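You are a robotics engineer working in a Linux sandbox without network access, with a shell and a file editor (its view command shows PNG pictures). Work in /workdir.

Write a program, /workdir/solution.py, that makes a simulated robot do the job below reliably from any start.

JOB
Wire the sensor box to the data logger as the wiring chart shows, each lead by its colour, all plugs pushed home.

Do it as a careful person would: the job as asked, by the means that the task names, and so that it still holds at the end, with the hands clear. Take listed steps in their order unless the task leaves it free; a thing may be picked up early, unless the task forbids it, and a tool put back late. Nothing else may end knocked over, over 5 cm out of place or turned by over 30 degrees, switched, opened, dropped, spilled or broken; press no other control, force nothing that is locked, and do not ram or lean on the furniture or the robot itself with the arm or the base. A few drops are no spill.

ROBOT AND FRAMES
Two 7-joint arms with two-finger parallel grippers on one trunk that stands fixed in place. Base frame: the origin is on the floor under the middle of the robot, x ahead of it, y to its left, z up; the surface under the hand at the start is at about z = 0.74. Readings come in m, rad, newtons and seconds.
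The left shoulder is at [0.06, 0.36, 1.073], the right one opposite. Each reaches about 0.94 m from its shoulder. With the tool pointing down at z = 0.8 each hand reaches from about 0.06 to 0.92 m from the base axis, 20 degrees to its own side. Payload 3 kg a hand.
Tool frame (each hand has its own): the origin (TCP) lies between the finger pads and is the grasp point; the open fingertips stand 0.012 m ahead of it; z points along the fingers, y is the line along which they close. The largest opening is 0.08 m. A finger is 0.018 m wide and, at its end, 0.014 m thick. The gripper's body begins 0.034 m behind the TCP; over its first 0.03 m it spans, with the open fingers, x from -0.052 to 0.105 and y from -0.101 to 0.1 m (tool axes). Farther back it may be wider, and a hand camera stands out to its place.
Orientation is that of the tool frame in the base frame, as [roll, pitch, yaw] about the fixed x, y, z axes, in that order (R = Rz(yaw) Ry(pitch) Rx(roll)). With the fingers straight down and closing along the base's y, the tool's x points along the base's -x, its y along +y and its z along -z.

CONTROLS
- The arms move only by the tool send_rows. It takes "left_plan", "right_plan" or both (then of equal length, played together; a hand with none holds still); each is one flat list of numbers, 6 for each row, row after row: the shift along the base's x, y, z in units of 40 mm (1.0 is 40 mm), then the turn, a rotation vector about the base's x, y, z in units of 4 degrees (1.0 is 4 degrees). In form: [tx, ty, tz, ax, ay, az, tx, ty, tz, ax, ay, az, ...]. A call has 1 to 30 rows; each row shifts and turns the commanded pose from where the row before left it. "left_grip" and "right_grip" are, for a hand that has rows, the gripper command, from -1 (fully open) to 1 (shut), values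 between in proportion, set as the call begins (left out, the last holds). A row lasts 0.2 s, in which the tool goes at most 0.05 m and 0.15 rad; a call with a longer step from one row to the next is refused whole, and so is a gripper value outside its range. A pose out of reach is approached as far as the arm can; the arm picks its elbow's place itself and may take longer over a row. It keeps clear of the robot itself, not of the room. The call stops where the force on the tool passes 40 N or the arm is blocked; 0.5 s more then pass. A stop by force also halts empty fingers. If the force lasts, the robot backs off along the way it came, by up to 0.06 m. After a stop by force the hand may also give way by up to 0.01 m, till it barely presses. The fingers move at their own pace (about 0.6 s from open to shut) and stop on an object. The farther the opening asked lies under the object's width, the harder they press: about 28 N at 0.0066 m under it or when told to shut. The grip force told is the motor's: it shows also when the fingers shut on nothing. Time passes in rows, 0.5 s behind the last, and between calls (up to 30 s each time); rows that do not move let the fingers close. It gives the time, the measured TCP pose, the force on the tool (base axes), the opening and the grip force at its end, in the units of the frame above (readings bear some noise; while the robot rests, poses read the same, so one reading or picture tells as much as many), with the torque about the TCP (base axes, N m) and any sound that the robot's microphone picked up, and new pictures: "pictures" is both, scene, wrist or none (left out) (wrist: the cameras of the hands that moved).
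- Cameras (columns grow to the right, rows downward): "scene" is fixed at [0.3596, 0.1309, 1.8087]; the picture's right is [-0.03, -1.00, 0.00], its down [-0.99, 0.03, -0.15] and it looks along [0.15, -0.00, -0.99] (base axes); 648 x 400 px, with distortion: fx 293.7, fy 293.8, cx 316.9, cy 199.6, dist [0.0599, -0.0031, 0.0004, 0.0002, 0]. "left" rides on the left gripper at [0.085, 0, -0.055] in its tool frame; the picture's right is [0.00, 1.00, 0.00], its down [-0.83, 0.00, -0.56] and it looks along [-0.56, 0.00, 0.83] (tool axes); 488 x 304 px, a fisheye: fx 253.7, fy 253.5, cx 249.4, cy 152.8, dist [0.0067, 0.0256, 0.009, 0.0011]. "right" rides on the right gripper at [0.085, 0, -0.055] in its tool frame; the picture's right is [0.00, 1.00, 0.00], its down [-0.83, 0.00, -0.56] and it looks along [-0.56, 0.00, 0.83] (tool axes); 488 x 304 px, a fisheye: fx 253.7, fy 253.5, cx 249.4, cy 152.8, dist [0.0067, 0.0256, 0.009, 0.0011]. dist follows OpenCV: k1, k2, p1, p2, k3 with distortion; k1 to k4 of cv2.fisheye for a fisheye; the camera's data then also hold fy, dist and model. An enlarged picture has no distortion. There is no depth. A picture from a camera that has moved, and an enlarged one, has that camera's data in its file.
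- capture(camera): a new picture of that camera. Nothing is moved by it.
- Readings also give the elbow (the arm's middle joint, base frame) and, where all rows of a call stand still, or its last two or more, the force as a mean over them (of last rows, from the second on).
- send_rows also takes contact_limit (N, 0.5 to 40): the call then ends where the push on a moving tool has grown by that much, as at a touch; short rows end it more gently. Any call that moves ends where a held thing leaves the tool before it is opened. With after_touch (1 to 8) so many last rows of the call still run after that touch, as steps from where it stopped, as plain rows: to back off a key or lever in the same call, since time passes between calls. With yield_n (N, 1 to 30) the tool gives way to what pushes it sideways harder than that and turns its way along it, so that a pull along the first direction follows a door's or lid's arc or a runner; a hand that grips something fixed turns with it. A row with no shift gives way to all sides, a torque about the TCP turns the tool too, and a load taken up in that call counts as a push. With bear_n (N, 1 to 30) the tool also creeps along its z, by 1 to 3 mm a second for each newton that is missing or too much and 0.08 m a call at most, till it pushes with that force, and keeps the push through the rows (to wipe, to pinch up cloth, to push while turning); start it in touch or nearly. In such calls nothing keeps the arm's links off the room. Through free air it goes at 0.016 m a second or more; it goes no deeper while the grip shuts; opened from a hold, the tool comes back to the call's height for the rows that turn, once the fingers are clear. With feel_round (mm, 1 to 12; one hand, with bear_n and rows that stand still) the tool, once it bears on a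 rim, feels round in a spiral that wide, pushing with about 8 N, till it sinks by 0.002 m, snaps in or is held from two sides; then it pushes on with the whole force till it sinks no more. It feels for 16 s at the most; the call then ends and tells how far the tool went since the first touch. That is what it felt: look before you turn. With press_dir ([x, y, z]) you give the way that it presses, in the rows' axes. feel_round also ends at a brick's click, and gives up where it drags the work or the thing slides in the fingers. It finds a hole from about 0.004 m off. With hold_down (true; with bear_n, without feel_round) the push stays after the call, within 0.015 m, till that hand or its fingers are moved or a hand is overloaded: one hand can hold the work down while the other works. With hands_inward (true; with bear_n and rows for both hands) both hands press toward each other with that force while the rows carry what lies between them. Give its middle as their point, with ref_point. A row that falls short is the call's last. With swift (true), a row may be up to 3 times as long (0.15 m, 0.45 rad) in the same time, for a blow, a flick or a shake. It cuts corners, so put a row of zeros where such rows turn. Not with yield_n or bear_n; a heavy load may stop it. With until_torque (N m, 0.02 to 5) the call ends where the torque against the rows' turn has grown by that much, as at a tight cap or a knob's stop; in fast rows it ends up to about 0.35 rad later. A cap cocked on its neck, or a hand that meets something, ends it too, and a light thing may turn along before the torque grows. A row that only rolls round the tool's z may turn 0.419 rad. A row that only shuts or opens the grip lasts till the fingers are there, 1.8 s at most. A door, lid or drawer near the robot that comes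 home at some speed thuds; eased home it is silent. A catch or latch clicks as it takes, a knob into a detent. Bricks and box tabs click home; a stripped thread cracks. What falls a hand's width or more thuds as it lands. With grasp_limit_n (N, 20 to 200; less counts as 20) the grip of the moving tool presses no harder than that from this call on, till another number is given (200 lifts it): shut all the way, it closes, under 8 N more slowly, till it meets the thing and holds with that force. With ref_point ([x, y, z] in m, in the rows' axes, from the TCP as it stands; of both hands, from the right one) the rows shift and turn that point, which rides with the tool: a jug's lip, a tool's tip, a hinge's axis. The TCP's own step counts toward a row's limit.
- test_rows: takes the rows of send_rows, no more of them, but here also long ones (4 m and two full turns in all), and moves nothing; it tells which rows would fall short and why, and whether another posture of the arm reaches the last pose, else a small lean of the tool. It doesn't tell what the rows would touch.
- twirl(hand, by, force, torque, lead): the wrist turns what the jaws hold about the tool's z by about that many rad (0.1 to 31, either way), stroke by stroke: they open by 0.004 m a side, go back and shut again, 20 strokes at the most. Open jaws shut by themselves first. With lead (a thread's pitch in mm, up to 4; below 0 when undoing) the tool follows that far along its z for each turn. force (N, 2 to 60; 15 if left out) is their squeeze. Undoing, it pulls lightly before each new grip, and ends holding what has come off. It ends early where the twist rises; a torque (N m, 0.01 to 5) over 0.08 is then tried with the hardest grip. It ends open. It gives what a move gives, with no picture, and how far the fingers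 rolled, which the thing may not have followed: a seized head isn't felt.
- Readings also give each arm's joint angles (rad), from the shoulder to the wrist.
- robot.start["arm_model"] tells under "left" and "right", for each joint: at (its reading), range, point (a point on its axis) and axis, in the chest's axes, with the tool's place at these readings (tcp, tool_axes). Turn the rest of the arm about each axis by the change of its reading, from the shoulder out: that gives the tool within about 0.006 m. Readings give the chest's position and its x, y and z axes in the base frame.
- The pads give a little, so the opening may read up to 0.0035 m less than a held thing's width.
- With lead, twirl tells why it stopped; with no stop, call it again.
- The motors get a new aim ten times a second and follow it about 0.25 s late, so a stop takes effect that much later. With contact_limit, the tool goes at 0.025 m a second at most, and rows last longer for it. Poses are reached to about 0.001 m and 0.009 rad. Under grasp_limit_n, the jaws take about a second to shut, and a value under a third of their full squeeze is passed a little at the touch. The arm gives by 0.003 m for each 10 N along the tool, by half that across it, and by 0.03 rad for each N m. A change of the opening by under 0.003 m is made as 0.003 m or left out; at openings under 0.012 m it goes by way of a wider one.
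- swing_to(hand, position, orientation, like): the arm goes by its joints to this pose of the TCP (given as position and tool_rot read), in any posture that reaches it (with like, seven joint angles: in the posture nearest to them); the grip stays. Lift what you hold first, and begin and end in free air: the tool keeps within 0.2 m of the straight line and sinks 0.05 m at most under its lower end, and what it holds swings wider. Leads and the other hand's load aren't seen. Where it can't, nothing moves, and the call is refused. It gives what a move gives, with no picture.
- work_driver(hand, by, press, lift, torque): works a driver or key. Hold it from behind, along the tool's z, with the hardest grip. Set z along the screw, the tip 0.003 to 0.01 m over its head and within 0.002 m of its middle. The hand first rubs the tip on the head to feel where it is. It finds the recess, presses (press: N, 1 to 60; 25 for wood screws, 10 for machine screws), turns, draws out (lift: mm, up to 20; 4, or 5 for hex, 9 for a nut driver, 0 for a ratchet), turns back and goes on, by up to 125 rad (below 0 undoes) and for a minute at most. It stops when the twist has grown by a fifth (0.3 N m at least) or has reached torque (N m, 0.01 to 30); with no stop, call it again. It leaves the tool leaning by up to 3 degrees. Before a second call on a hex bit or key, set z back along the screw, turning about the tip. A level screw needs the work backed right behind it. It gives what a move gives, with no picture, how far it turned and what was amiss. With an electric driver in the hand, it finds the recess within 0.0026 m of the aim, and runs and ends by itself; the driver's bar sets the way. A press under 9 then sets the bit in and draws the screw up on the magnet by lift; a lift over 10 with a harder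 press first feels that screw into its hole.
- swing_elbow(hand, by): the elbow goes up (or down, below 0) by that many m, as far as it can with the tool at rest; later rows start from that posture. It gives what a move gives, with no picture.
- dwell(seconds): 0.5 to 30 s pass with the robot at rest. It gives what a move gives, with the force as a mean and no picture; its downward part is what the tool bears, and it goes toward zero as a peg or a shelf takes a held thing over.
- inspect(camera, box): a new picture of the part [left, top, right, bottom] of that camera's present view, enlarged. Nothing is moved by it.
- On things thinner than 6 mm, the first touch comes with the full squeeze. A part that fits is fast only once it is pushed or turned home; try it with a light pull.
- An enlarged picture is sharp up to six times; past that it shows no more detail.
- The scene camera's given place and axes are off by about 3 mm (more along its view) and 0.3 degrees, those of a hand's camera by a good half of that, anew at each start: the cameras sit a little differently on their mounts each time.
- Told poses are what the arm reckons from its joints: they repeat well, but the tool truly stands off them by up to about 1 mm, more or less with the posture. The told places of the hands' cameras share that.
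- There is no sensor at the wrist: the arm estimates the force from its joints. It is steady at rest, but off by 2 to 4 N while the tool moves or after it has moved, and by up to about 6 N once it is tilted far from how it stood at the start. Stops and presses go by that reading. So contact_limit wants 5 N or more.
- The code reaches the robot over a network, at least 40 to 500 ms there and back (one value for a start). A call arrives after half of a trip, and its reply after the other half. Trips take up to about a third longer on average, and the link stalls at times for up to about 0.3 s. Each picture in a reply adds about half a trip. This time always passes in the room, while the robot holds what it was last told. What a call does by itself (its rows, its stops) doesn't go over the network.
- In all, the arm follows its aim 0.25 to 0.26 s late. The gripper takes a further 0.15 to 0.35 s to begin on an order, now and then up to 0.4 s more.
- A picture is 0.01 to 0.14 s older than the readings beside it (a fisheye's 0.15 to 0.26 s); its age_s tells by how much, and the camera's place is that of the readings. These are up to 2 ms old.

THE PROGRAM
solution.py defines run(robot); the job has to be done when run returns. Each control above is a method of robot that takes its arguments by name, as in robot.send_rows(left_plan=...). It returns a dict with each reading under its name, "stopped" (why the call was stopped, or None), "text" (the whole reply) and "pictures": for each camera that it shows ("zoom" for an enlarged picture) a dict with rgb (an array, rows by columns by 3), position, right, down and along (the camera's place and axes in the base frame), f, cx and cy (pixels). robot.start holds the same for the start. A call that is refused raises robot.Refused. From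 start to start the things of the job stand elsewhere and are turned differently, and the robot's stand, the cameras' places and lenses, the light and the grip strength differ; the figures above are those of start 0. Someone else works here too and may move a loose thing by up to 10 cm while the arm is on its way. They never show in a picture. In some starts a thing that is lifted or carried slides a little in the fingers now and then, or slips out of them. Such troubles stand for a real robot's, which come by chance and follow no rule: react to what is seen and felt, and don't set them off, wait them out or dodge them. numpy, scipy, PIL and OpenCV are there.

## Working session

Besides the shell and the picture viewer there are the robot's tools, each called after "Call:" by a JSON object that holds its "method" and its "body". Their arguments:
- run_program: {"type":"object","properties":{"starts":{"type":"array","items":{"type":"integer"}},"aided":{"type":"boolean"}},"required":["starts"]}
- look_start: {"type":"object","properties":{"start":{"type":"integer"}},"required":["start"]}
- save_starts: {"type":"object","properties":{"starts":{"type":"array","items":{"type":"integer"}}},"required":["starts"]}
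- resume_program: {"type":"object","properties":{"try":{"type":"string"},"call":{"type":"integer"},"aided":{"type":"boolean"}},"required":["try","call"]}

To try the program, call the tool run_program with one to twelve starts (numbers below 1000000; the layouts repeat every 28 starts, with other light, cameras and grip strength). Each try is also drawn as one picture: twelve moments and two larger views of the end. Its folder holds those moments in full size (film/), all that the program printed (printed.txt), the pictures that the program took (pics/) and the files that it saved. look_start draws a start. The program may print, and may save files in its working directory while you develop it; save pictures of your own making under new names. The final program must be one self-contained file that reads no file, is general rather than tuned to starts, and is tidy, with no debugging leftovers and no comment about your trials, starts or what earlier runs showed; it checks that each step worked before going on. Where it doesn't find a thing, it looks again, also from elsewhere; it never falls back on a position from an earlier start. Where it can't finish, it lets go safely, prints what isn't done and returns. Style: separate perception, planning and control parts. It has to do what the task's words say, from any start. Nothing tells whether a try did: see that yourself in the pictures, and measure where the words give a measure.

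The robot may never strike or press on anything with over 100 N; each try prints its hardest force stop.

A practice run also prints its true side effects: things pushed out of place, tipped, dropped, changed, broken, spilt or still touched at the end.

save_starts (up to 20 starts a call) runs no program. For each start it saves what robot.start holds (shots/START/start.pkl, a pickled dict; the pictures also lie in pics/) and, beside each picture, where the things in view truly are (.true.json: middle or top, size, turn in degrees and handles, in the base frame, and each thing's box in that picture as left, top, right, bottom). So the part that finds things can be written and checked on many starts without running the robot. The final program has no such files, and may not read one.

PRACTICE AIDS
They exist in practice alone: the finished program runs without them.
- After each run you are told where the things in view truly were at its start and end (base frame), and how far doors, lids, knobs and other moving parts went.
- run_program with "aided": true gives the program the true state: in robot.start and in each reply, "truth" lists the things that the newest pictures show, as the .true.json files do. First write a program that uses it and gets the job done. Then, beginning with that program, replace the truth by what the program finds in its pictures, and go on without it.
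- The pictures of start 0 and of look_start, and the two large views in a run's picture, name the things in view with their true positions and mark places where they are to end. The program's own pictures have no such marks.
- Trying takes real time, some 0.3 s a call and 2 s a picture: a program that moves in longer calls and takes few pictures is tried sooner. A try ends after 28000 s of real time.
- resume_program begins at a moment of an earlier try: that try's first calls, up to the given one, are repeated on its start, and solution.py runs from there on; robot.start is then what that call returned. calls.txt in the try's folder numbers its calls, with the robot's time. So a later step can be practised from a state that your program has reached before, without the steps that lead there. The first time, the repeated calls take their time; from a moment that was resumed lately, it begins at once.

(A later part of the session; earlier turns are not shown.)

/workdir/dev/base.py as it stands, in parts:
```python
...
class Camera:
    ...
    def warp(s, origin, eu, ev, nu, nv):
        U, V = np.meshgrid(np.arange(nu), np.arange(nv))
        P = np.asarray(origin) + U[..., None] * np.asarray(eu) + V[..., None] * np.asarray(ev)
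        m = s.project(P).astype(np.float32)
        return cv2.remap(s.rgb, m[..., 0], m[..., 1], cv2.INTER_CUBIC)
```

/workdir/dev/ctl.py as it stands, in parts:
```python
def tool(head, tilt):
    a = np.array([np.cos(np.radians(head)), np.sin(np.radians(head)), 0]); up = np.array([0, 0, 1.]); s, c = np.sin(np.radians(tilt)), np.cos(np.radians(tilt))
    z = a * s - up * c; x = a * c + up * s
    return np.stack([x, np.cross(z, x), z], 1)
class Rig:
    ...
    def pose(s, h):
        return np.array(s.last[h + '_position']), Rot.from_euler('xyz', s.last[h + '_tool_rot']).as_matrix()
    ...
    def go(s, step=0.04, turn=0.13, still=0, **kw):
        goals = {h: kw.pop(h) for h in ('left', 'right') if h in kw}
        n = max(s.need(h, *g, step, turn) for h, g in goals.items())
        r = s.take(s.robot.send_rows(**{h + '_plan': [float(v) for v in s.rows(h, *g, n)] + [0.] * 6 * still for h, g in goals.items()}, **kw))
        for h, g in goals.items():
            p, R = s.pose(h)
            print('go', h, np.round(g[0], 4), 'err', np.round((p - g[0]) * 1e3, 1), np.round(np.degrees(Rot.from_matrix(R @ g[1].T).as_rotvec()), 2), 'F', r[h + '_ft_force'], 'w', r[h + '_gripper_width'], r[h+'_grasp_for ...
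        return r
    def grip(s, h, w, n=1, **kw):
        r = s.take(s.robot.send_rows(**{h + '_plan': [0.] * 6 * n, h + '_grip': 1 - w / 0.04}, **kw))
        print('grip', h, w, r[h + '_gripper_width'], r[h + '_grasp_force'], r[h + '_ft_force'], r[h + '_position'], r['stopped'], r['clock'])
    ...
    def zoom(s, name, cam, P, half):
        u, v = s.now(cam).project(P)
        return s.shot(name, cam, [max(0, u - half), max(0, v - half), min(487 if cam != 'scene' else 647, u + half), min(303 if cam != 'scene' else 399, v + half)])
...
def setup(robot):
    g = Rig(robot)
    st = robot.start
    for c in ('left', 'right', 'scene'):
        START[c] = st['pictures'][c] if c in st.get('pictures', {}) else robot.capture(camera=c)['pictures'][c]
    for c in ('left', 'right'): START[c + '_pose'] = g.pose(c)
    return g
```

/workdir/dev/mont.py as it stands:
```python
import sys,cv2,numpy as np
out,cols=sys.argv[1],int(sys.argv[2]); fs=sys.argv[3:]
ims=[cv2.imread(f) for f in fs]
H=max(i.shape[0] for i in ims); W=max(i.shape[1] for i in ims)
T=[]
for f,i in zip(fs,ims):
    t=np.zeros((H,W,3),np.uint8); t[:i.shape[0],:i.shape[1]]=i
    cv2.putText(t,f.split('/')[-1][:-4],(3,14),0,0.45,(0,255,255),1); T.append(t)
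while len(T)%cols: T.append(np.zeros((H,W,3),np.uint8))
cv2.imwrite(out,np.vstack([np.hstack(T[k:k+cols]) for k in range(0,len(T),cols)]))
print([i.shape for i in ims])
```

Call:
{"method": "run_program", "body": {"starts": [12,13,15,17,18,20,21,22,23,25,26,27]}}

```text
start 12: the program ran to its end; ended at 8 s after 7 calls; force stops 0; side effects: none; picture: runs/008_start12/film.png
truly, at the start (base frame, m): red lead middle [0.57, 0.083, 0.743]; red plug middle [0.612, 0.338, 0.747], turned 174.0 degrees; red plug middle [0.522, -0.171, 0.747], turned -55.0 degrees; yellow lead middle [0.378, 0.08, 0.743]; yellow plug middle [0.391, 0.339, 0.747], turned -94.0 degrees; yellow plug middle [0.367, -0.178, 0.747], turned -89.0 degrees; white lead middle [0.474, 0.068, 0.743]; white plug middle [0.474, 0.327, 0.747], turned -70.0 degrees; white plug middle [0.474, -0.19, 0.747], turned -87.0 degrees; green lead middle [0.564, 0.136, 0.743]; green plug middle [0.545, 0.385, 0.747], turned -80.0 degrees; green plug middle [0.582, -0.114, 0.747], turned -86.0 degrees; blue lead middle [0.424, 0.106, 0.743]; blue plug middle [0.424, 0.365, 0.747], turned -83.0 degrees; blue plug middle [0.425, -0.152, 0.747], turned -84.0 degrees; long roller middle [0.519, -0.277, 0.758], turned -90.0 degrees
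truly, at the end (base frame, m): red lead middle [0.57, 0.083, 0.743]; red plug middle [0.612, 0.338, 0.747], turned 174.0 degrees; red plug middle [0.522, -0.171, 0.747], turned -55.0 degrees; yellow lead middle [0.378, 0.08, 0.743]; yellow plug middle [0.391, 0.339, 0.747], turned -94.0 degrees; yellow plug middle [0.367, -0.178, 0.747], turned -89.0 degrees; white lead middle [0.474, 0.068, 0.743]; white plug middle [0.474, 0.327, 0.747], turned -70.0 degrees; white plug middle [0.474, -0.19, 0.747], turned -87.0 degrees; green lead middle [0.564, 0.136, 0.743]; green plug middle [0.545, 0.385, 0.747], turned -80.0 degrees; green plug middle [0.582, -0.114, 0.747], turned -86.0 degrees; blue lead middle [0.424, 0.106, 0.743]; blue plug middle [0.424, 0.365, 0.747], turned -83.0 degrees; blue plug middle [0.425, -0.152, 0.747], turned -84.0 degrees; long roller middle [0.399, -0.277, 0.758], turned -90.0 degrees

start 13: the program ran to its end; ended at 13 s after 7 calls; force stops 0; side effects: none; picture: runs/008_start13/film.png
truly, at the start (base frame, m): red lead middle [0.565, 0.079, 0.743]; red plug middle [0.564, 0.338, 0.747], turned -93.0 degrees; red plug middle [0.565, -0.179, 0.747], turned -86.0 degrees; yellow lead middle [0.42, 0.046, 0.743]; yellow plug middle [0.417, 0.304, 0.747], turned -91.0 degrees; yellow plug middle [0.423, -0.213, 0.747], turned -85.0 degrees; white lead middle [0.531, 0.073, 0.743]; white plug middle [0.533, 0.332, 0.747], turned -71.0 degrees; white plug middle [0.53, -0.185, 0.747], turned -87.0 degrees; green lead middle [0.631, -0.055, 0.743]; green plug middle [0.591, 0.2, 0.747], turned -68.0 degrees; green plug middle [0.671, -0.311, 0.747], turned -74.0 degrees; blue lead middle [0.466, 0.0,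 0.743]; blue plug middle [0.466, 0.259, 0.747], turned -83.0 degrees; blue plug middle [0.466, -0.258, 0.747], turned -84.0 degrees; long roller middle [0.569, -0.327, 0.758], turned -90.0 degrees
truly, at the end (base frame, m): red lead middle [0.565, 0.079, 0.743]; red plug middle [0.564, 0.338, 0.747], turned -93.0 degrees; red plug middle [0.565, -0.179, 0.747], turned -86.0 degrees; yellow lead middle [0.42, 0.046, 0.743]; yellow plug middle [0.417, 0.304, 0.747], turned -91.0 degrees; yellow plug middle [0.423, -0.213, 0.747], turned -85.0 degrees; white lead middle [0.531, 0.073, 0.743]; white plug middle [0.533, 0.332, 0.747], turned -71.0 degrees; white plug middle [0.53, -0.185, 0.747], turned -87.0 degrees; green lead middle [0.631, -0.055, 0.743]; green plug middle [0.591, 0.2, 0.747], turned -68.0 degrees; green plug middle [0.671, -0.311, 0.747], turned -74.0 degrees; blue lead middle [0.466, 0.0, 0.743]; blue plug middle [0.466, 0.259, 0.747], turned -83.0 degrees; blue plug middle [0.466, -0.258, 0.747], turned -84.0 degrees; dropping funnel middle [0.53, 0.419, 0.808], turned -180.0 degrees

start 15: the program ran to its end; ended at 13 s after 7 calls; force stops 0; side effects: none; picture: runs/008_start15/film.png
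truly, at the start (base frame, m): red lead middle [0.506, -0.104, 0.743]; red plug middle [0.504, 0.154, 0.747], turned -93.0 degrees; red plug middle [0.507, -0.363, 0.747], turned -86.0 degrees; yellow lead middle [0.278, -0.044, 0.743]; yellow plug middle [0.284, 0.215, 0.747], turned -93.0 degrees; yellow plug middle [0.272, -0.302, 0.747], turned -87.0 degrees; white lead middle [0.37, -0.042, 0.743]; white plug middle [0.367, 0.217, 0.747], turned -69.0 degrees; white plug middle [0.373, -0.3, 0.747], turned -86.0 degrees; green lead middle [0.46, -0.02, 0.743]; green plug middle [0.435, 0.237, 0.747], turned -71.0 degrees; green plug middle [0.485, -0.277, 0.747], turned -77.0 degrees; blue lead middle [0.319, -0.056, 0.743]; blue plug middle [0.331, 0.203, 0.747], turned -86.0 degrees; blue plug middle [0.307, -0.314, 0.747], turned -87.0 degrees; long roller middle [0.419, -0.427, 0.758], turned -90.0 degrees
truly, at the end (base frame, m): red lead middle [0.506, -0.104, 0.743]; red plug middle [0.504, 0.154, 0.747], turned -93.0 degrees; red plug middle [0.507, -0.363, 0.747], turned -86.0 degrees; yellow lead middle [0.278, -0.044, 0.743]; yellow plug middle [0.284, 0.215, 0.747], turned -93.0 degrees; yellow plug middle [0.272, -0.302, 0.747], turned -87.0 degrees; white lead middle [0.37, -0.042, 0.743]; white plug middle [0.367, 0.217, 0.747], turned -69.0 degrees; white plug middle [0.373, -0.3, 0.747], turned -86.0 degrees; green lead middle [0.46, -0.02, 0.743]; green plug middle [0.435, 0.237, 0.747], turned -71.0 degrees; green plug middle [0.485, -0.277, 0.747], turned -77.0 degrees; blue lead middle [0.319, -0.056, 0.743]; blue plug middle [0.331, 0.203, 0.747], turned -86.0 degrees; blue plug middle [0.307, -0.314, 0.747], turned -87.0 degrees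; coil condenser middle [0.5, 0.322, 0.819], turned 180.0 degrees

start 17: the program ran to its end; ended at 11 s after 7 calls; force stops 0; side effects: none; picture: runs/008_start17/film.png
truly, at the start (base frame, m): red lead middle [0.555, 0.155, 0.743]; red plug middle [0.555, 0.414, 0.747], turned -93.0 degrees; red plug middle [0.555, -0.103, 0.747], turned -86.0 degrees; yellow lead middle [0.33, 0.146, 0.743]; yellow plug middle [0.334, 0.405, 0.747], turned -92.0 degrees; yellow plug middle [0.326, -0.112, 0.747], turned -87.0 degrees; white lead middle [0.454, 0.121, 0.743]; white plug middle [0.44, 0.379, 0.747], turned -67.0 degrees; white plug middle [0.468, -0.137, 0.747], turned -84.0 degrees; green lead middle [0.511, 0.141, 0.743]; green plug middle [0.513, 0.4, 0.747], turned -77.0 degrees; green plug middle [0.509, -0.117, 0.747], turned -83.0 degrees; blue lead middle [0.397, 0.131, 0.743]; blue plug middle [0.399, 0.389, 0.747], turned -83.0 degrees; blue plug middle [0.394, -0.128, 0.747], turned -85.0 degrees; coil condenser middle [0.55, 0.522, 0.819], turned 180.0 degrees
truly, at the end (base frame, m): red lead middle [0.555, 0.155, 0.743]; red plug middle [0.555, 0.414, 0.747], turned -93.0 degrees; red plug middle [0.555, -0.103, 0.747], turned -86.0 degrees; yellow lead middle [0.33, 0.146, 0.743]; yellow plug middle [0.334, 0.405, 0.747], turned -92.0 degrees; yellow plug middle [0.326, -0.112, 0.747], turned -87.0 degrees; white lead middle [0.454, 0.121, 0.743]; white plug middle [0.44, 0.379, 0.747], turned -67.0 degrees; white plug middle [0.468, -0.137, 0.747], turned -84.0 degrees; green lead middle [0.511, 0.141, 0.743]; green plug middle [0.513, 0.4, 0.747], turned -77.0 degrees; green plug middle [0.509, -0.117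, 0.747], turned -83.0 degrees; blue lead middle [0.397, 0.131, 0.743]; blue plug middle [0.399, 0.389, 0.747], turned -83.0 degrees; blue plug middle [0.394, -0.128, 0.747], turned -85.0 degrees; long roller middle [0.469, -0.227, 0.758], turned -90.0 degrees

start 18: the program ran to its end; ended at 12 s after 7 calls; force stops 0; side effects: none; picture: runs/008_start18/film.png
truly, at the start (base frame, m): red lead middle [0.466, 0.122, 0.743]; red plug middle [0.465, 0.38, 0.747], turned -93.0 degrees; red plug middle [0.467, -0.137, 0.747], turned -86.0 degrees; yellow lead middle [0.32, 0.08, 0.743]; yellow plug middle [0.328, 0.339, 0.747], turned -93.0 degrees; yellow plug middle [0.312, -0.178, 0.747], turned -88.0 degrees; white lead middle [0.423, 0.102, 0.743]; white plug middle [0.426, 0.36, 0.747], turned -71.0 degrees; white plug middle [0.421, -0.157, 0.747], turned -87.0 degrees; green lead middle [0.56, 0.035, 0.743]; green plug middle [0.54, 0.292, 0.747], turned -72.0 degrees; green plug middle [0.579, -0.223, 0.747], turned -78.0 degrees; blue lead middle [0.379, 0.092, 0.743]; blue plug middle [0.367, 0.35, 0.747], turned -80.0 degrees; blue plug middle [0.39, -0.167, 0.747], turned -82.0 degrees; coil condenser middle [0.55, 0.473, 0.819], turned -180.0 degrees
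truly, at the end (base frame, m): red lead middle [0.466, 0.122, 0.743]; red plug middle [0.465, 0.38, 0.747], turned -93.0 degrees; red plug middle [0.467, -0.137, 0.747], turned -86.0 degrees; yellow lead middle [0.32, 0.08, 0.743]; yellow plug middle [0.328, 0.339, 0.747], turned -93.0 degrees; yellow plug middle [0.312, -0.178, 0.747], turned -88.0 degrees; white lead middle [0.423, 0.102, 0.743]; white plug middle [0.426, 0.36, 0.747], turned -71.0 degrees; white plug middle [0.421, -0.157, 0.747], turned -87.0 degrees; green lead middle [0.56, 0.035, 0.743]; green plug middle [0.54, 0.292, 0.747], turned -72.0 degrees; green plug middle [0.579, -0.223, 0.747], turned -78.0 degrees; blue lead middle [0.379, 0.092, 0.743]; blue plug middle [0.367, 0.35, 0.747], turned -80.0 degrees; blue plug middle [0.39, -0.167, 0.747], turned -82.0 degrees; long roller middle [0.469, -0.277, 0.758], turned -90.0 degrees

start 20: the program ran to its end; ended at 9 s after 7 calls; force stops 0; side effects: none; picture: runs/008_start20/film.png
truly, at the start (base frame, m): red lead middle [0.594, 0.119, 0.743]; red plug middle [0.6, 0.376, 0.747], turned -84.0 degrees; red plug middle [0.529, -0.127, 0.747], turned -154.0 degrees; yellow lead middle [0.387, 0.084, 0.743]; yellow plug middle [0.375, 0.342, 0.747], turned -89.0 degrees; yellow plug middle [0.4, -0.174, 0.747], turned -83.0 degrees; white lead middle [0.467, 0.078, 0.743]; white plug middle [0.463, 0.337, 0.747], turned -69.0 degrees; white plug middle [0.472, -0.18, 0.747], turned -86.0 degrees; green lead middle [0.557, 0.136, 0.743]; green plug middle [0.536, 0.388, 0.747], turned -80.0 degrees; green plug middle [0.569, -0.115, 0.747], turned -78.0 degrees; blue lead middle [0.432, 0.112, 0.743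]; blue plug middle [0.427, 0.37, 0.747], turned -82.0 degrees; blue plug middle [0.436, -0.147, 0.747], turned -83.0 degrees; dropping funnel middle [0.48, 0.469, 0.808], turned -180.0 degrees
truly, at the end (base frame, m): red lead middle [0.594, 0.119, 0.743]; red plug middle [0.6, 0.376, 0.747], turned -84.0 degrees; red plug middle [0.529, -0.127, 0.747], turned -154.0 degrees; yellow lead middle [0.387, 0.084, 0.743]; yellow plug middle [0.375, 0.342, 0.747], turned -89.0 degrees; yellow plug middle [0.4, -0.174, 0.747], turned -83.0 degrees; white lead middle [0.467, 0.078, 0.743]; white plug middle [0.463, 0.337, 0.747], turned -69.0 degrees; white plug middle [0.472, -0.18, 0.747], turned -86.0 degrees; green lead middle [0.557, 0.136, 0.743]; green plug middle [0.536, 0.388, 0.747], turned -80.0 degrees; green plug middle [0.569, -0.115, 0.747], turned -78.0 degrees; blue lead middle [0.432, 0.112, 0.743]; blue plug middle [0.427, 0.37, 0.747], turned -82.0 degrees; blue plug middle [0.436, -0.147, 0.747], turned -83.0 degrees; long roller middle [0.399, -0.277, 0.758], turned -90.0 degrees

start 21: the program ran to its end; ended at 12 s after 7 calls; force stops 0; side effects: none; picture: runs/008_start21/film.png
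truly, at the start (base frame, m): red lead middle [0.583, 0.104, 0.743]; red plug middle [0.582, 0.363, 0.747], turned -93.0 degrees; red plug middle [0.585, -0.154, 0.747], turned -86.0 degrees; yellow lead middle [0.419, 0.083, 0.743]; yellow plug middle [0.416, 0.342, 0.747], turned -91.0 degrees; yellow plug middle [0.422, -0.175, 0.747], turned -85.0 degrees; white lead middle [0.664, 0.028, 0.743]; white plug middle [0.651, 0.286, 0.747], turned -68.0 degrees; white plug middle [0.677, -0.23, 0.747], turned -84.0 degrees; green lead middle [0.635, 0.133, 0.743]; green plug middle [0.645, 0.392, 0.747], turned -80.0 degrees; green plug middle [0.626, -0.125, 0.747], turned -84.0 degrees; blue lead middle [0.48, 0.084, 0.743]; blue plug middle [0.498, 0.342, 0.747], turned -87.0 degrees; blue plug middle [0.462, -0.174, 0.747], turned -88.0 degrees; dropping funnel middle [0.53, 0.469, 0.808], turned -180.0 degrees
truly, at the end (base frame, m): red lead middle [0.583, 0.104, 0.743]; red plug middle [0.582, 0.363, 0.747], turned -93.0 degrees; red plug middle [0.585, -0.154, 0.747], turned -86.0 degrees; yellow lead middle [0.419, 0.083, 0.743]; yellow plug middle [0.416, 0.342, 0.747], turned -91.0 degrees; yellow plug middle [0.422, -0.175, 0.747], turned -85.0 degrees; white lead middle [0.664, 0.028, 0.743]; white plug middle [0.651, 0.286, 0.747], turned -68.0 degrees; white plug middle [0.677, -0.23, 0.747], turned -84.0 degrees; green lead middle [0.635, 0.133, 0.743]; green plug middle [0.645, 0.392, 0.747], turned -80.0 degrees; green plug middle [0.626, -0.125, 0.747], turned -84.0 degrees; blue lead middle [0.48, 0.084, 0.743]; blue plug middle [0.498, 0.342, 0.747], turned -87.0 degrees; blue plug middle [0.462, -0.174, 0.747], turned -88.0 degrees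; long roller middle [0.449, -0.277, 0.758], turned -90.0 degrees

start 22: the program ran to its end; ended at 9 s after 7 calls; force stops 0; side effects: none; picture: runs/008_start22/film.png
truly, at the start (base frame, m): red lead middle [0.728, -0.093, 0.745]; red plug middle [0.717, 0.166, 0.747], turned -172.0 degrees; red plug middle [0.721, -0.353, 0.747], turned -5.0 degrees; yellow lead middle [0.489, 0.017, 0.743]; yellow plug middle [0.498, 0.275, 0.747], turned -93.0 degrees; yellow plug middle [0.481, -0.241, 0.747], turned -88.0 degrees; white lead middle [0.605, -0.011, 0.743]; white plug middle [0.602, 0.247, 0.747], turned -70.0 degrees; white plug middle [0.608, -0.27, 0.747], turned -86.0 degrees; green lead middle [0.683, 0.026, 0.743]; green plug middle [0.667, 0.281, 0.747], turned -81.0 degrees; green plug middle [0.708, -0.229, 0.747], turned -88.0 degrees; blue lead middle [0.544, -0.039, 0.743]; blue plug middle [0.547, 0.22, 0.747], turned -83.0 degrees; blue plug middle [0.542, -0.297, 0.747], turned -85.0 degrees; dropping funnel middle [0.58, 0.369, 0.808], turned 180.0 degrees
truly, at the end (base frame, m): red lead middle [0.728, -0.093, 0.745]; red plug middle [0.717, 0.166, 0.747], turned -172.0 degrees; red plug middle [0.721, -0.353, 0.747], turned -5.0 degrees; yellow lead middle [0.489, 0.017, 0.743]; yellow plug middle [0.498, 0.275, 0.747], turned -93.0 degrees; yellow plug middle [0.481, -0.241, 0.747], turned -88.0 degrees; white lead middle [0.605, -0.011, 0.743]; white plug middle [0.602, 0.247, 0.747], turned -70.0 degrees; white plug middle [0.608, -0.27, 0.747], turned -86.0 degrees; green lead middle [0.683, 0.026, 0.743]; green plug middle [0.667, 0.281, 0.747], turned -81.0 degrees; green plug middle [0.708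, -0.229, 0.747], turned -88.0 degrees; blue lead middle [0.544, -0.039, 0.743]; blue plug middle [0.547, 0.22, 0.747], turned -83.0 degrees; blue plug middle [0.542, -0.297, 0.747], turned -85.0 degrees; dropping funnel middle [0.58, 0.369, 0.808], turned 180.0 degrees

start 23: the program ran to its end; ended at 10 s after 7 calls; force stops 0; side effects: none; picture: runs/008_start23/film.png
truly, at the start (base frame, m): red lead middle [0.574, 0.103, 0.743]; red plug middle [0.579, 0.361, 0.747], turned -94.0 degrees; red plug middle [0.569, -0.156, 0.747], turned -87.0 degrees; yellow lead middle [0.42, 0.16, 0.743]; yellow plug middle [0.422, 0.419, 0.747], turned -92.0 degrees; yellow plug middle [0.418, -0.098, 0.747], turned -86.0 degrees; white lead middle [0.521, 0.138, 0.743]; white plug middle [0.513, 0.396, 0.747], turned -68.0 degrees; white plug middle [0.529, -0.121, 0.747], turned -85.0 degrees; green lead middle [0.65, 0.112, 0.743]; green plug middle [0.655, 0.371, 0.747], turned -78.0 degrees; green plug middle [0.646, -0.146, 0.747], turned -84.0 degrees; blue lead middle [0.472, 0.162, 0.743]; blue plug middle [0.474, 0.42, 0.747], turned -83.0 degrees; blue plug middle [0.47, -0.097, 0.747], turned -85.0 degrees; dropping funnel middle [0.53, 0.519, 0.808], turned 180.0 degrees
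truly, at the end (base frame, m): red lead middle [0.574, 0.103, 0.743]; red plug middle [0.579, 0.361, 0.747], turned -94.0 degrees; red plug middle [0.569, -0.156, 0.747], turned -87.0 degrees; yellow lead middle [0.42, 0.16, 0.743]; yellow plug middle [0.422, 0.419, 0.747], turned -92.0 degrees; yellow plug middle [0.418, -0.098, 0.747], turned -86.0 degrees; white lead middle [0.521, 0.138, 0.743]; white plug middle [0.513, 0.396, 0.747], turned -68.0 degrees; white plug middle [0.529, -0.121, 0.747], turned -85.0 degrees; green lead middle [0.65, 0.112, 0.743]; green plug middle [0.655, 0.371, 0.747], turned -78.0 degrees; green plug middle [0.646, -0.146, 0.747], turned -84.0 degrees; blue lead middle [0.472, 0.162, 0.743]; blue plug middle [0.474, 0.42, 0.747], turned -83.0 degrees; blue plug middle [0.47, -0.097, 0.747], turned -85.0 degrees; long roller middle [0.449, -0.227, 0.758], turned -90.0 degrees

start 25: the program ran to its end; ended at 11 s after 7 calls; force stops 0; side effects: none; picture: runs/008_start25/film.png
truly, at the start (base frame, m): red lead middle [0.663, 0.034, 0.743]; red plug middle [0.712, 0.288, 0.747], turned -111.0 degrees; red plug middle [0.592, -0.212, 0.747], turned -113.0 degrees; yellow lead middle [0.489, -0.008, 0.743]; yellow plug middle [0.483, 0.25, 0.747], turned -90.0 degrees; yellow plug middle [0.497, -0.267, 0.747], turned -84.0 degrees; white lead middle [0.572, 0.012, 0.743]; white plug middle [0.575, 0.271, 0.747], turned -70.0 degrees; white plug middle [0.57, -0.246, 0.747], turned -87.0 degrees; green lead middle [0.63, -0.046, 0.743]; green plug middle [0.643, 0.212, 0.747], turned -80.0 degrees; green plug middle [0.618, -0.305, 0.747], turned -80.0 degrees; blue lead middle [0.537, -0.013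, 0.743]; blue plug middle [0.535, 0.245, 0.747], turned -83.0 degrees; blue plug middle [0.538, -0.272, 0.747], turned -84.0 degrees; long roller middle [0.619, -0.377, 0.758], turned -90.0 degrees
truly, at the end (base frame, m): red lead middle [0.663, 0.034, 0.743]; red plug middle [0.712, 0.288, 0.747], turned -111.0 degrees; red plug middle [0.592, -0.212, 0.747], turned -113.0 degrees; yellow lead middle [0.489, -0.008, 0.743]; yellow plug middle [0.483, 0.25, 0.747], turned -90.0 degrees; yellow plug middle [0.497, -0.267, 0.747], turned -84.0 degrees; white lead middle [0.572, 0.012, 0.743]; white plug middle [0.575, 0.271, 0.747], turned -70.0 degrees; white plug middle [0.57, -0.246, 0.747], turned -87.0 degrees; green lead middle [0.63, -0.046, 0.743]; green plug middle [0.643, 0.212, 0.747], turned -80.0 degrees; green plug middle [0.618, -0.305, 0.747], turned -80.0 degrees; blue lead middle [0.537, -0.013, 0.743]; blue plug middle [0.535, 0.245, 0.747], turned -83.0 degrees; blue plug middle [0.538, -0.272, 0.747], turned -84.0 degrees; dropping funnel middle [0.58, 0.369, 0.808], turned -180.0 degrees

start 26: the program ran to its end; ended at 10 s after 7 calls; force stops 0; side effects: none; picture: runs/008_start26/film.png
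truly, at the start (base frame, m): red lead middle [0.583, 0.082, 0.743]; red plug middle [0.584, 0.334, 0.747], turned -87.0 degrees; red plug middle [0.573, -0.169, 0.747], turned -167.0 degrees; yellow lead middle [0.438, 0.013, 0.743]; yellow plug middle [0.44, 0.271, 0.747], turned -92.0 degrees; yellow plug middle [0.437, -0.246, 0.747], turned -86.0 degrees; white lead middle [0.592, -0.002, 0.746]; white plug middle [0.589, 0.254, 0.747], turned -120.0 degrees; white plug middle [0.586, -0.257, 0.747], turned -16.0 degrees; green lead middle [0.589, 0.006, 0.743]; green plug middle [0.55, 0.255, 0.747], turned -73.0 degrees; green plug middle [0.623, -0.244, 0.747], turned -80.0 degrees; blue lead middle [0.495, 0.085, 0.743]; blue plug middle [0.502, 0.344, 0.747], turned -84.0 degrees; blue plug middle [0.489, -0.173, 0.747], turned -86.0 degrees; dropping funnel middle [0.53, 0.419, 0.808], turned -180.0 degrees
truly, at the end (base frame, m): red lead middle [0.583, 0.082, 0.743]; red plug middle [0.584, 0.334, 0.747], turned -87.0 degrees; red plug middle [0.573, -0.169, 0.747], turned -167.0 degrees; yellow lead middle [0.438, 0.013, 0.743]; yellow plug middle [0.44, 0.271, 0.747], turned -92.0 degrees; yellow plug middle [0.437, -0.246, 0.747], turned -86.0 degrees; white lead middle [0.592, -0.002, 0.746]; white plug middle [0.589, 0.254, 0.747], turned -120.0 degrees; white plug middle [0.586, -0.257, 0.747], turned -16.0 degrees; green lead middle [0.589, 0.006, 0.743]; green plug middle [0.55, 0.255, 0.747], turned -73.0 degrees; green plug middle [0.623, -0.244, 0.747], turned -80.0 degrees; blue lead middle [0.495, 0.085, 0.743]; blue plug middle [0.502, 0.344, 0.747], turned -84.0 degrees; blue plug middle [0.489, -0.173, 0.747], turned -86.0 degrees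; dropping funnel middle [0.53, 0.419, 0.808], turned -180.0 degrees

start 27: the program ran to its end; ended at 10 s after 7 calls; force stops 0; side effects: none; picture: runs/008_start27/film.png
truly, at the start (base frame, m): red lead middle [0.633, -0.044, 0.743]; red plug middle [0.58, 0.205, 0.747], turned -84.0 degrees; red plug middle [0.667, -0.293, 0.747], turned -86.0 degrees; yellow lead middle [0.419, 0.029, 0.743]; yellow plug middle [0.418, 0.288, 0.747], turned -91.0 degrees; yellow plug middle [0.42, -0.229, 0.747], turned -86.0 degrees; white lead middle [0.544, -0.033, 0.743]; white plug middle [0.52, 0.225, 0.747], turned -65.0 degrees; white plug middle [0.569, -0.29, 0.747], turned -81.0 degrees; green lead middle [0.66, -0.025, 0.743]; green plug middle [0.626, 0.221, 0.747], turned -75.0 degrees; green plug middle [0.622, -0.279, 0.747], turned 168.0 degrees; blue lead middle [0.466, -0.05, 0.743]; blue plug middle [0.46, 0.208, 0.747], turned -81.0 degrees; blue plug middle [0.473, -0.309, 0.747], turned -83.0 degrees; long roller middle [0.569, -0.377, 0.758], turned -90.0 degrees
truly, at the end (base frame, m): red lead middle [0.633, -0.044, 0.743]; red plug middle [0.58, 0.205, 0.747], turned -84.0 degrees; red plug middle [0.667, -0.293, 0.747], turned -86.0 degrees; yellow lead middle [0.419, 0.029, 0.743]; yellow plug middle [0.418, 0.288, 0.747], turned -91.0 degrees; yellow plug middle [0.42, -0.229, 0.747], turned -86.0 degrees; white lead middle [0.544, -0.033, 0.743]; white plug middle [0.52, 0.225, 0.747], turned -65.0 degrees; white plug middle [0.569, -0.29, 0.747], turned -81.0 degrees; green lead middle [0.66, -0.025, 0.743]; green plug middle [0.626, 0.221, 0.747], turned -75.0 degrees; green plug middle [0.622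, -0.279, 0.747], turned 168.0 degrees; blue lead middle [0.466, -0.05, 0.743]; blue plug middle [0.46, 0.208, 0.747], turned -81.0 degrees; blue plug middle [0.473, -0.309, 0.747], turned -83.0 degrees; dropping funnel middle [0.53, 0.369, 0.808], turned 180.0 degrees
```

```bash
cd /workdir; cat > dev/mosaic.py <<'E'
import sys,glob; sys.path.insert(0,'dev')
from base import *
FACE={0:(.585,.0885),1:(.735,.0885),2:(.685,-.0615),3:(.685,.0885),4:(.635,.0885),5:(.685,.0885),6:(.585,-.0115),7:(.635,-.0115),8:(.635,.0885),9:(.585,-.0115),10:(.535,-.0615),11:(.635,-.0115),12:(.635,.0885),13:(.685,.0385),14:(.635,-.0115),15:(.535,-.0615),16:(.535,.0385),17:(.585,.1385),18:(.585,.0885),19:(.635,.0885),20:(.635,.0885),21:(.685,.0885),22:(.735,-.0115),23:(.685,.1385),24:(.685,-.0115),25:(.735,-.0115),26:(.685,.0385),27:(.685,-.0115)}
if __name__=='__main__':
  ims=[]
  for i in [1,3,6,7,10,12,15,17,18,20,21,22,25,26,27,11]:
    d=(glob.glob(f'runs/007_start{i}')+glob.glob(f'runs/008_start{i}'))[0]
    fx,cy=FACE[i]; r=.00125
    o=np.array([fx+0.05,cy+.42,0.745]); W,H=672,288
    a,b=[Camera(pickle.load(open(f'{d}/b_{h}.pkl','rb'))[0]).warp(o,[0,-r,0],[-r,0,0],W,H) for h in ('left','right')]
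    k=int((o[1]-0.03)/r); im=np.hstack([a[:,:k],b[:,k:]])[:,:,::-1].copy()
    cv2.line(im,(0,40),(W,40),(255,255,0),1)
    for y in (.254,-.254): cv2.circle(im,(int((.42-y)/r),40),3,(0,0,255),-1)
    cv2.putText(im,str(i),(5,25),0,0.9,(0,255,255),2); ims.append(im)
  for k in (0,8): cv2.imwrite(f'v/mos{k}.png',np.vstack([np.hstack(ims[j:j+2]) for j in range(k,k+8,2)]))
E
python3 dev/mosaic.py
```

```text
(no output)
```

View /workdir/v/mos0.png

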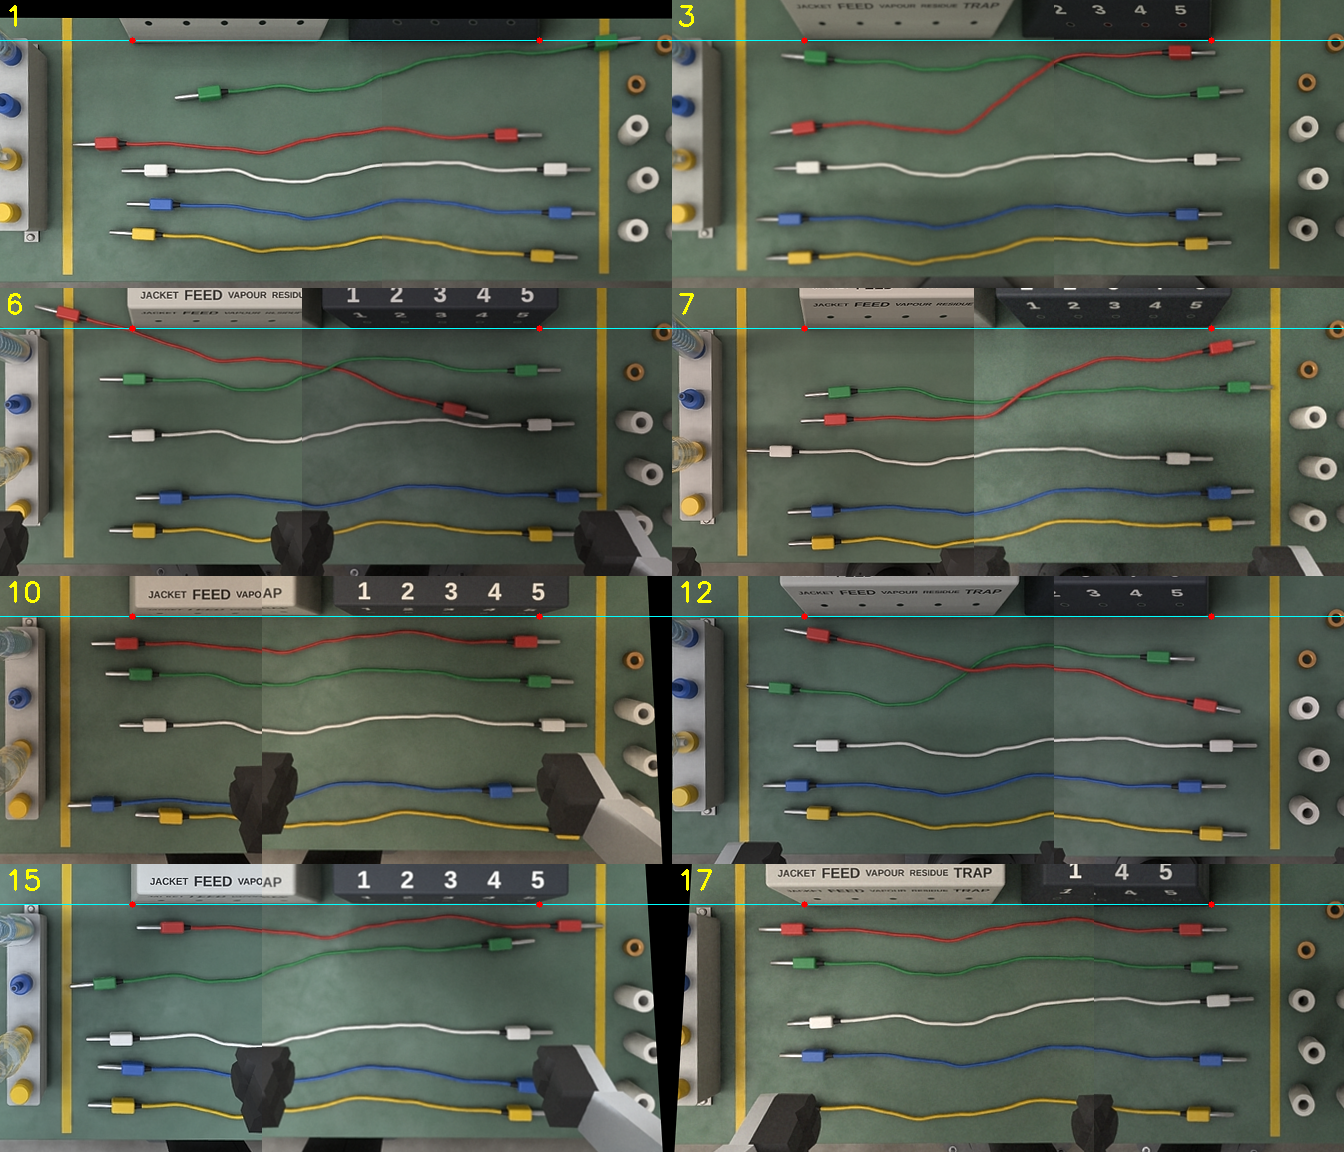

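View /workdir/v/mos8.png

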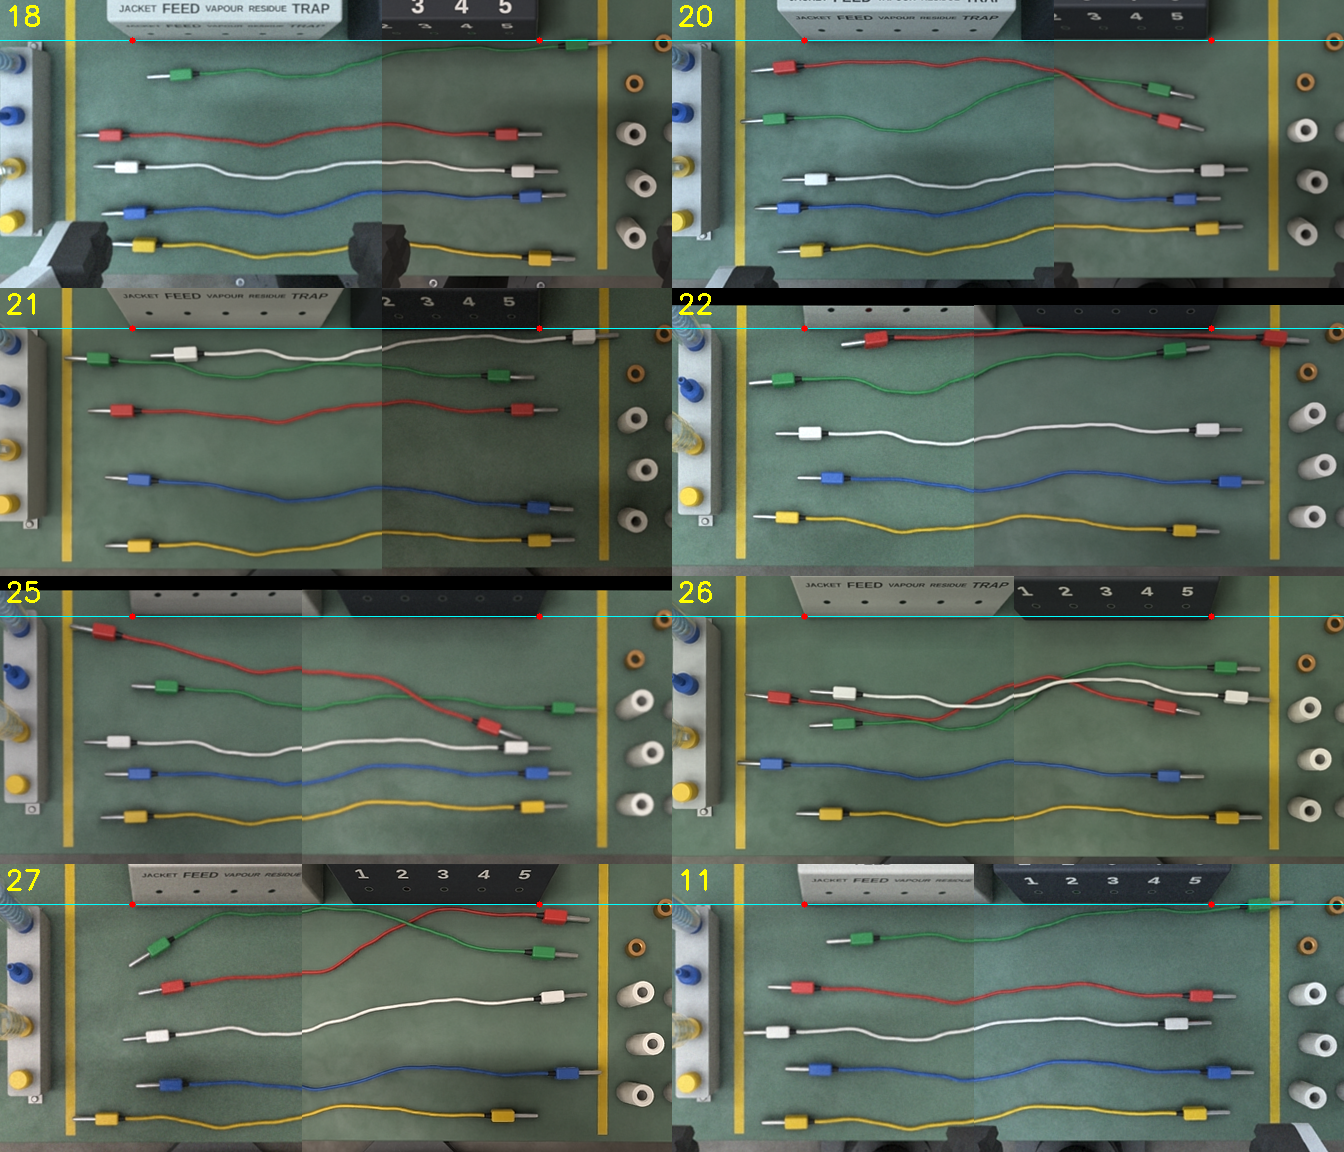

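```bash
cd /workdir; cat dev/base.py dev/ctl.py > solution.py; cat >> solution.py <<'E'
import builtins
LOG = open('log.txt', 'w')
def print(*a): builtins.print(*a, file=LOG, flush=True)
def hd(a): return np.array([np.cos(np.radians(a)), np.sin(np.radians(a)), 0])
def run(robot):
    g = setup(robot)
    T = 32
    g.go(left=([0.48, 0.33, 0.95], tool(90, 15)), right=([0.48, -0.12, 0.95], tool(-90, 15)))
    B = np.array([0.513, 0.3895, 0.757]) - hd(38) * 0.0025
    C = np.array([0.555, -0.0925, 0.769])
    g.go(left=(B + [0, 0, 0.1], tool(38, T)), right=(C + [-0.03, 0, 0.1], tool(0, T)), left_grip=1 - .046 / .04, right_grip=1)
    g.zoom('r0', 'right', C, 110)
    g.go(right=(C + [0, 0, 0.008], tool(0, T)))
    g.go(right=(C + [0, 0, -0.008], tool(0, T)), contact_limit=5, step=0.002)
    p, R = g.pose('right')
    g.zoom('r1', 'right', C, 110)
    g.go(right=(p + [-0.012, 0, -0.0005], R), step=0.004)
    g.zoom('r2', 'right', C, 110)
    g.go(right=(p + [-0.025, 0, -0.0005], R), step=0.004)
    g.go(right=(p + [-0.025, 0, 0.08], R))
    g.zoom('r3', 'right', C, 110)
    g.go(left=(B, tool(38, T)), step=0.02)
    g.zoom('l0', 'left', B, 110)
    g.grip('left', 0.028)
    g.zoom('l1', 'left', B, 110)
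    g.grip('left', 0)
    g.zoom('l2', 'left', B, 110)
    g.grip('left', 0.04)
    g.go(left=(B + [0, 0, 0.1], tool(38, T)))
    g.zoom('l3', 'left', B, 110)
E
```

```text
(no output)
```

Call:
{"method": "run_program", "body": {"starts": [17]}}

```text
start 17: the program ran to its end; ended at 24 s after 20 calls; force stops 0; side effects: none; picture: runs/009_start17/film.png
truly, at the start (base frame, m): red lead middle [0.555, 0.155, 0.743]; red plug middle [0.555, 0.414, 0.747], turned -93.0 degrees; red plug middle [0.555, -0.103, 0.747], turned -86.0 degrees; yellow lead middle [0.33, 0.146, 0.743]; yellow plug middle [0.334, 0.405, 0.747], turned -92.0 degrees; yellow plug middle [0.326, -0.112, 0.747], turned -87.0 degrees; white lead middle [0.454, 0.121, 0.743]; white plug middle [0.44, 0.379, 0.747], turned -67.0 degrees; white plug middle [0.468, -0.137, 0.747], turned -84.0 degrees; green lead middle [0.511, 0.141, 0.743]; green plug middle [0.513, 0.4, 0.747], turned -77.0 degrees; green plug middle [0.509, -0.117, 0.747], turned -83.0 degrees; blue lead middle [0.397, 0.131, 0.743]; blue plug middle [0.399, 0.389, 0.747], turned -83.0 degrees; blue plug middle [0.394, -0.128, 0.747], turned -85.0 degrees; coil condenser middle [0.55, 0.522, 0.819], turned 180.0 degrees
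truly, at the end (base frame, m): red lead middle [0.555, 0.155, 0.743]; red plug middle [0.555, 0.414, 0.747], turned -92.0 degrees; red plug middle [0.555, -0.103, 0.747], turned -80.0 degrees; yellow lead middle [0.33, 0.146, 0.743]; yellow plug middle [0.334, 0.405, 0.747], turned -92.0 degrees; yellow plug middle [0.326, -0.112, 0.747], turned -87.0 degrees; white lead middle [0.454, 0.121, 0.743]; white plug middle [0.44, 0.379, 0.747], turned -67.0 degrees; white plug middle [0.468, -0.137, 0.747], turned -84.0 degrees; green lead middle [0.511, 0.141, 0.743]; green plug middle [0.513, 0.4, 0.747], turned -79.0 degrees; green plug middle [0.509, -0.117, 0.747], turned -85.0 degrees; blue lead middle [0.397, 0.131, 0.743]; blue plug middle [0.399, 0.389, 0.747], turned -83.0 degrees; blue plug middle [0.394, -0.128, 0.747], turned -85.0 degrees; coil condenser middle [0.55, 0.522, 0.819], turned 180.0 degrees
```

```bash
cd /workdir; d=$(ls -d runs/*_start17 | tail -1); cut -c1-200 $d/log.txt; python3 dev/mont.py v/m.png 4 $d/{r0,r1,r2,r3,l0,l1,l2,l3}.png; python3 -c "
import cv2; i=cv2.imread('v/m.png'); cv2.imwrite('v/m.png',cv2.resize(i,None,fx=.7,fy=.7,interpolation=cv2.INTER_AREA))"
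```

```text
go left [0.48 0.33 0.95] err [-0.8  0.2 -0.5] [ 0.13  0.09 -0.37] F [0.7, 0.3, -1.1] w 0.08 0.1 q [ 0.12 -0.16  0.02  2.6  -0.37  0.78 -1.16] None 3.2 
go right [ 0.48 -0.12  0.95] err [-0.4  0.2  0.2] [-0.01 -0.2   0.04] F [2.0, 1.5, 1.0] w 0.08 0.1 q [ 0.45  0.06  0.13  2.32 -0.28  0.93 -0.8 ] None 3.2 
go left [0.511 0.388 0.857] err [ 0.2 -0.1  0.1] [-0.26  0.2   0.45] F [2.4, 0.7, 0.0] w 0.046 0.1 q [-0.04  0.14 -0.09  2.57 -1.74  0.27 -0.91] None 6.5 
go right [ 0.525  -0.0925  0.869 ] err [0.3 0.5 1. ] [-0.17  0.03  0.01] F [0.5, -0.4, 0.6] w 0.0 19.0 q [ 0.43  0.27  0.02  2.35 -1.55  0.24 -1.21] None 6.5 
go right [ 0.555  -0.0925  0.777 ] err [ 0.5  0.2 -0.3] [-0.17  0.09 -0.22] F [1.1, -1.5, -0.3] w 0.0 18.5 q [ 0.42  0.57  0.01  2.13 -1.88  0.25 -0.88] None 8.2 
go right [ 0.555  -0.0925  0.761 ] err [ 0.2 -0.1  7.7] [-0.17  0.09 -0.22] F [1.2, -1.3, -0.2] w 0.0 19.1 q [ 0.42  0.59  0.02  2.12 -1.91  0.25 -0.85] stopped in row 7 (right hand): the force on the
go right [ 0.5432 -0.0926  0.7682] err [-0.2  0.   0.1] [0. 0. 0.] F [1.9, -1.5, -1.2] w 0.0 18.6 q [ 0.42  0.57  0.03  2.15 -1.94  0.26 -0.82] None 12.2 
go right [ 0.5302 -0.0926  0.7682] err [-0.2 -0.3  0.2] [0. 0. 0.] F [2.6, -1.3, -0.4] w 0.0 18.5 q [ 0.43  0.55  0.04  2.19 -1.96  0.28 -0.78] None 14.0 
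go right [ 0.5302 -0.0926  0.8487] err [0.5 0.1 0. ] [0. 0. 0.] F [1.4, -1.7, -1.4] w 0.0 18.6 q [ 0.44  0.34  0.01  2.31 -1.63  0.24 -1.12] None 15.3 
go left [0.511 0.388 0.757] err [-0.   0.4  0. ] [-0.23 -0.14  0.05] F [0.2, 0.6, -0.9] w 0.046 0.0 q [-0.07  0.45 -0.01  2.41 -2.17  0.35 -0.43] None 17.5 
grip left 0.028 0.0295 18.9 [0.8, 0.3, -0.7] [0.5108, 0.3885, 0.7569] None 19.3
grip left 0 0.0295 24.3 [0.8, 0.3, -0.8] [0.5108, 0.3885, 0.7569] None 21.1
grip left 0.04 0.0395 0.1 [0.6, 0.2, -0.7] [0.5108, 0.3885, 0.7569] None 22.5
go left [0.511 0.388 0.857] err [-0.3 -0.2  0.4] [ 0.11 -0.02 -0.08] F [1.5, -0.3, -1.4] w 0.0395 0.2 q [-0.03  0.13 -0.09  2.57 -1.76  0.27 -0.89] None 23.8 
[(488, 488, 3), (488, 488, 3), (488, 488, 3), (488, 488, 3), (488, 488, 3), (488, 488, 3), (488, 488, 3), (488, 488, 3)]
```

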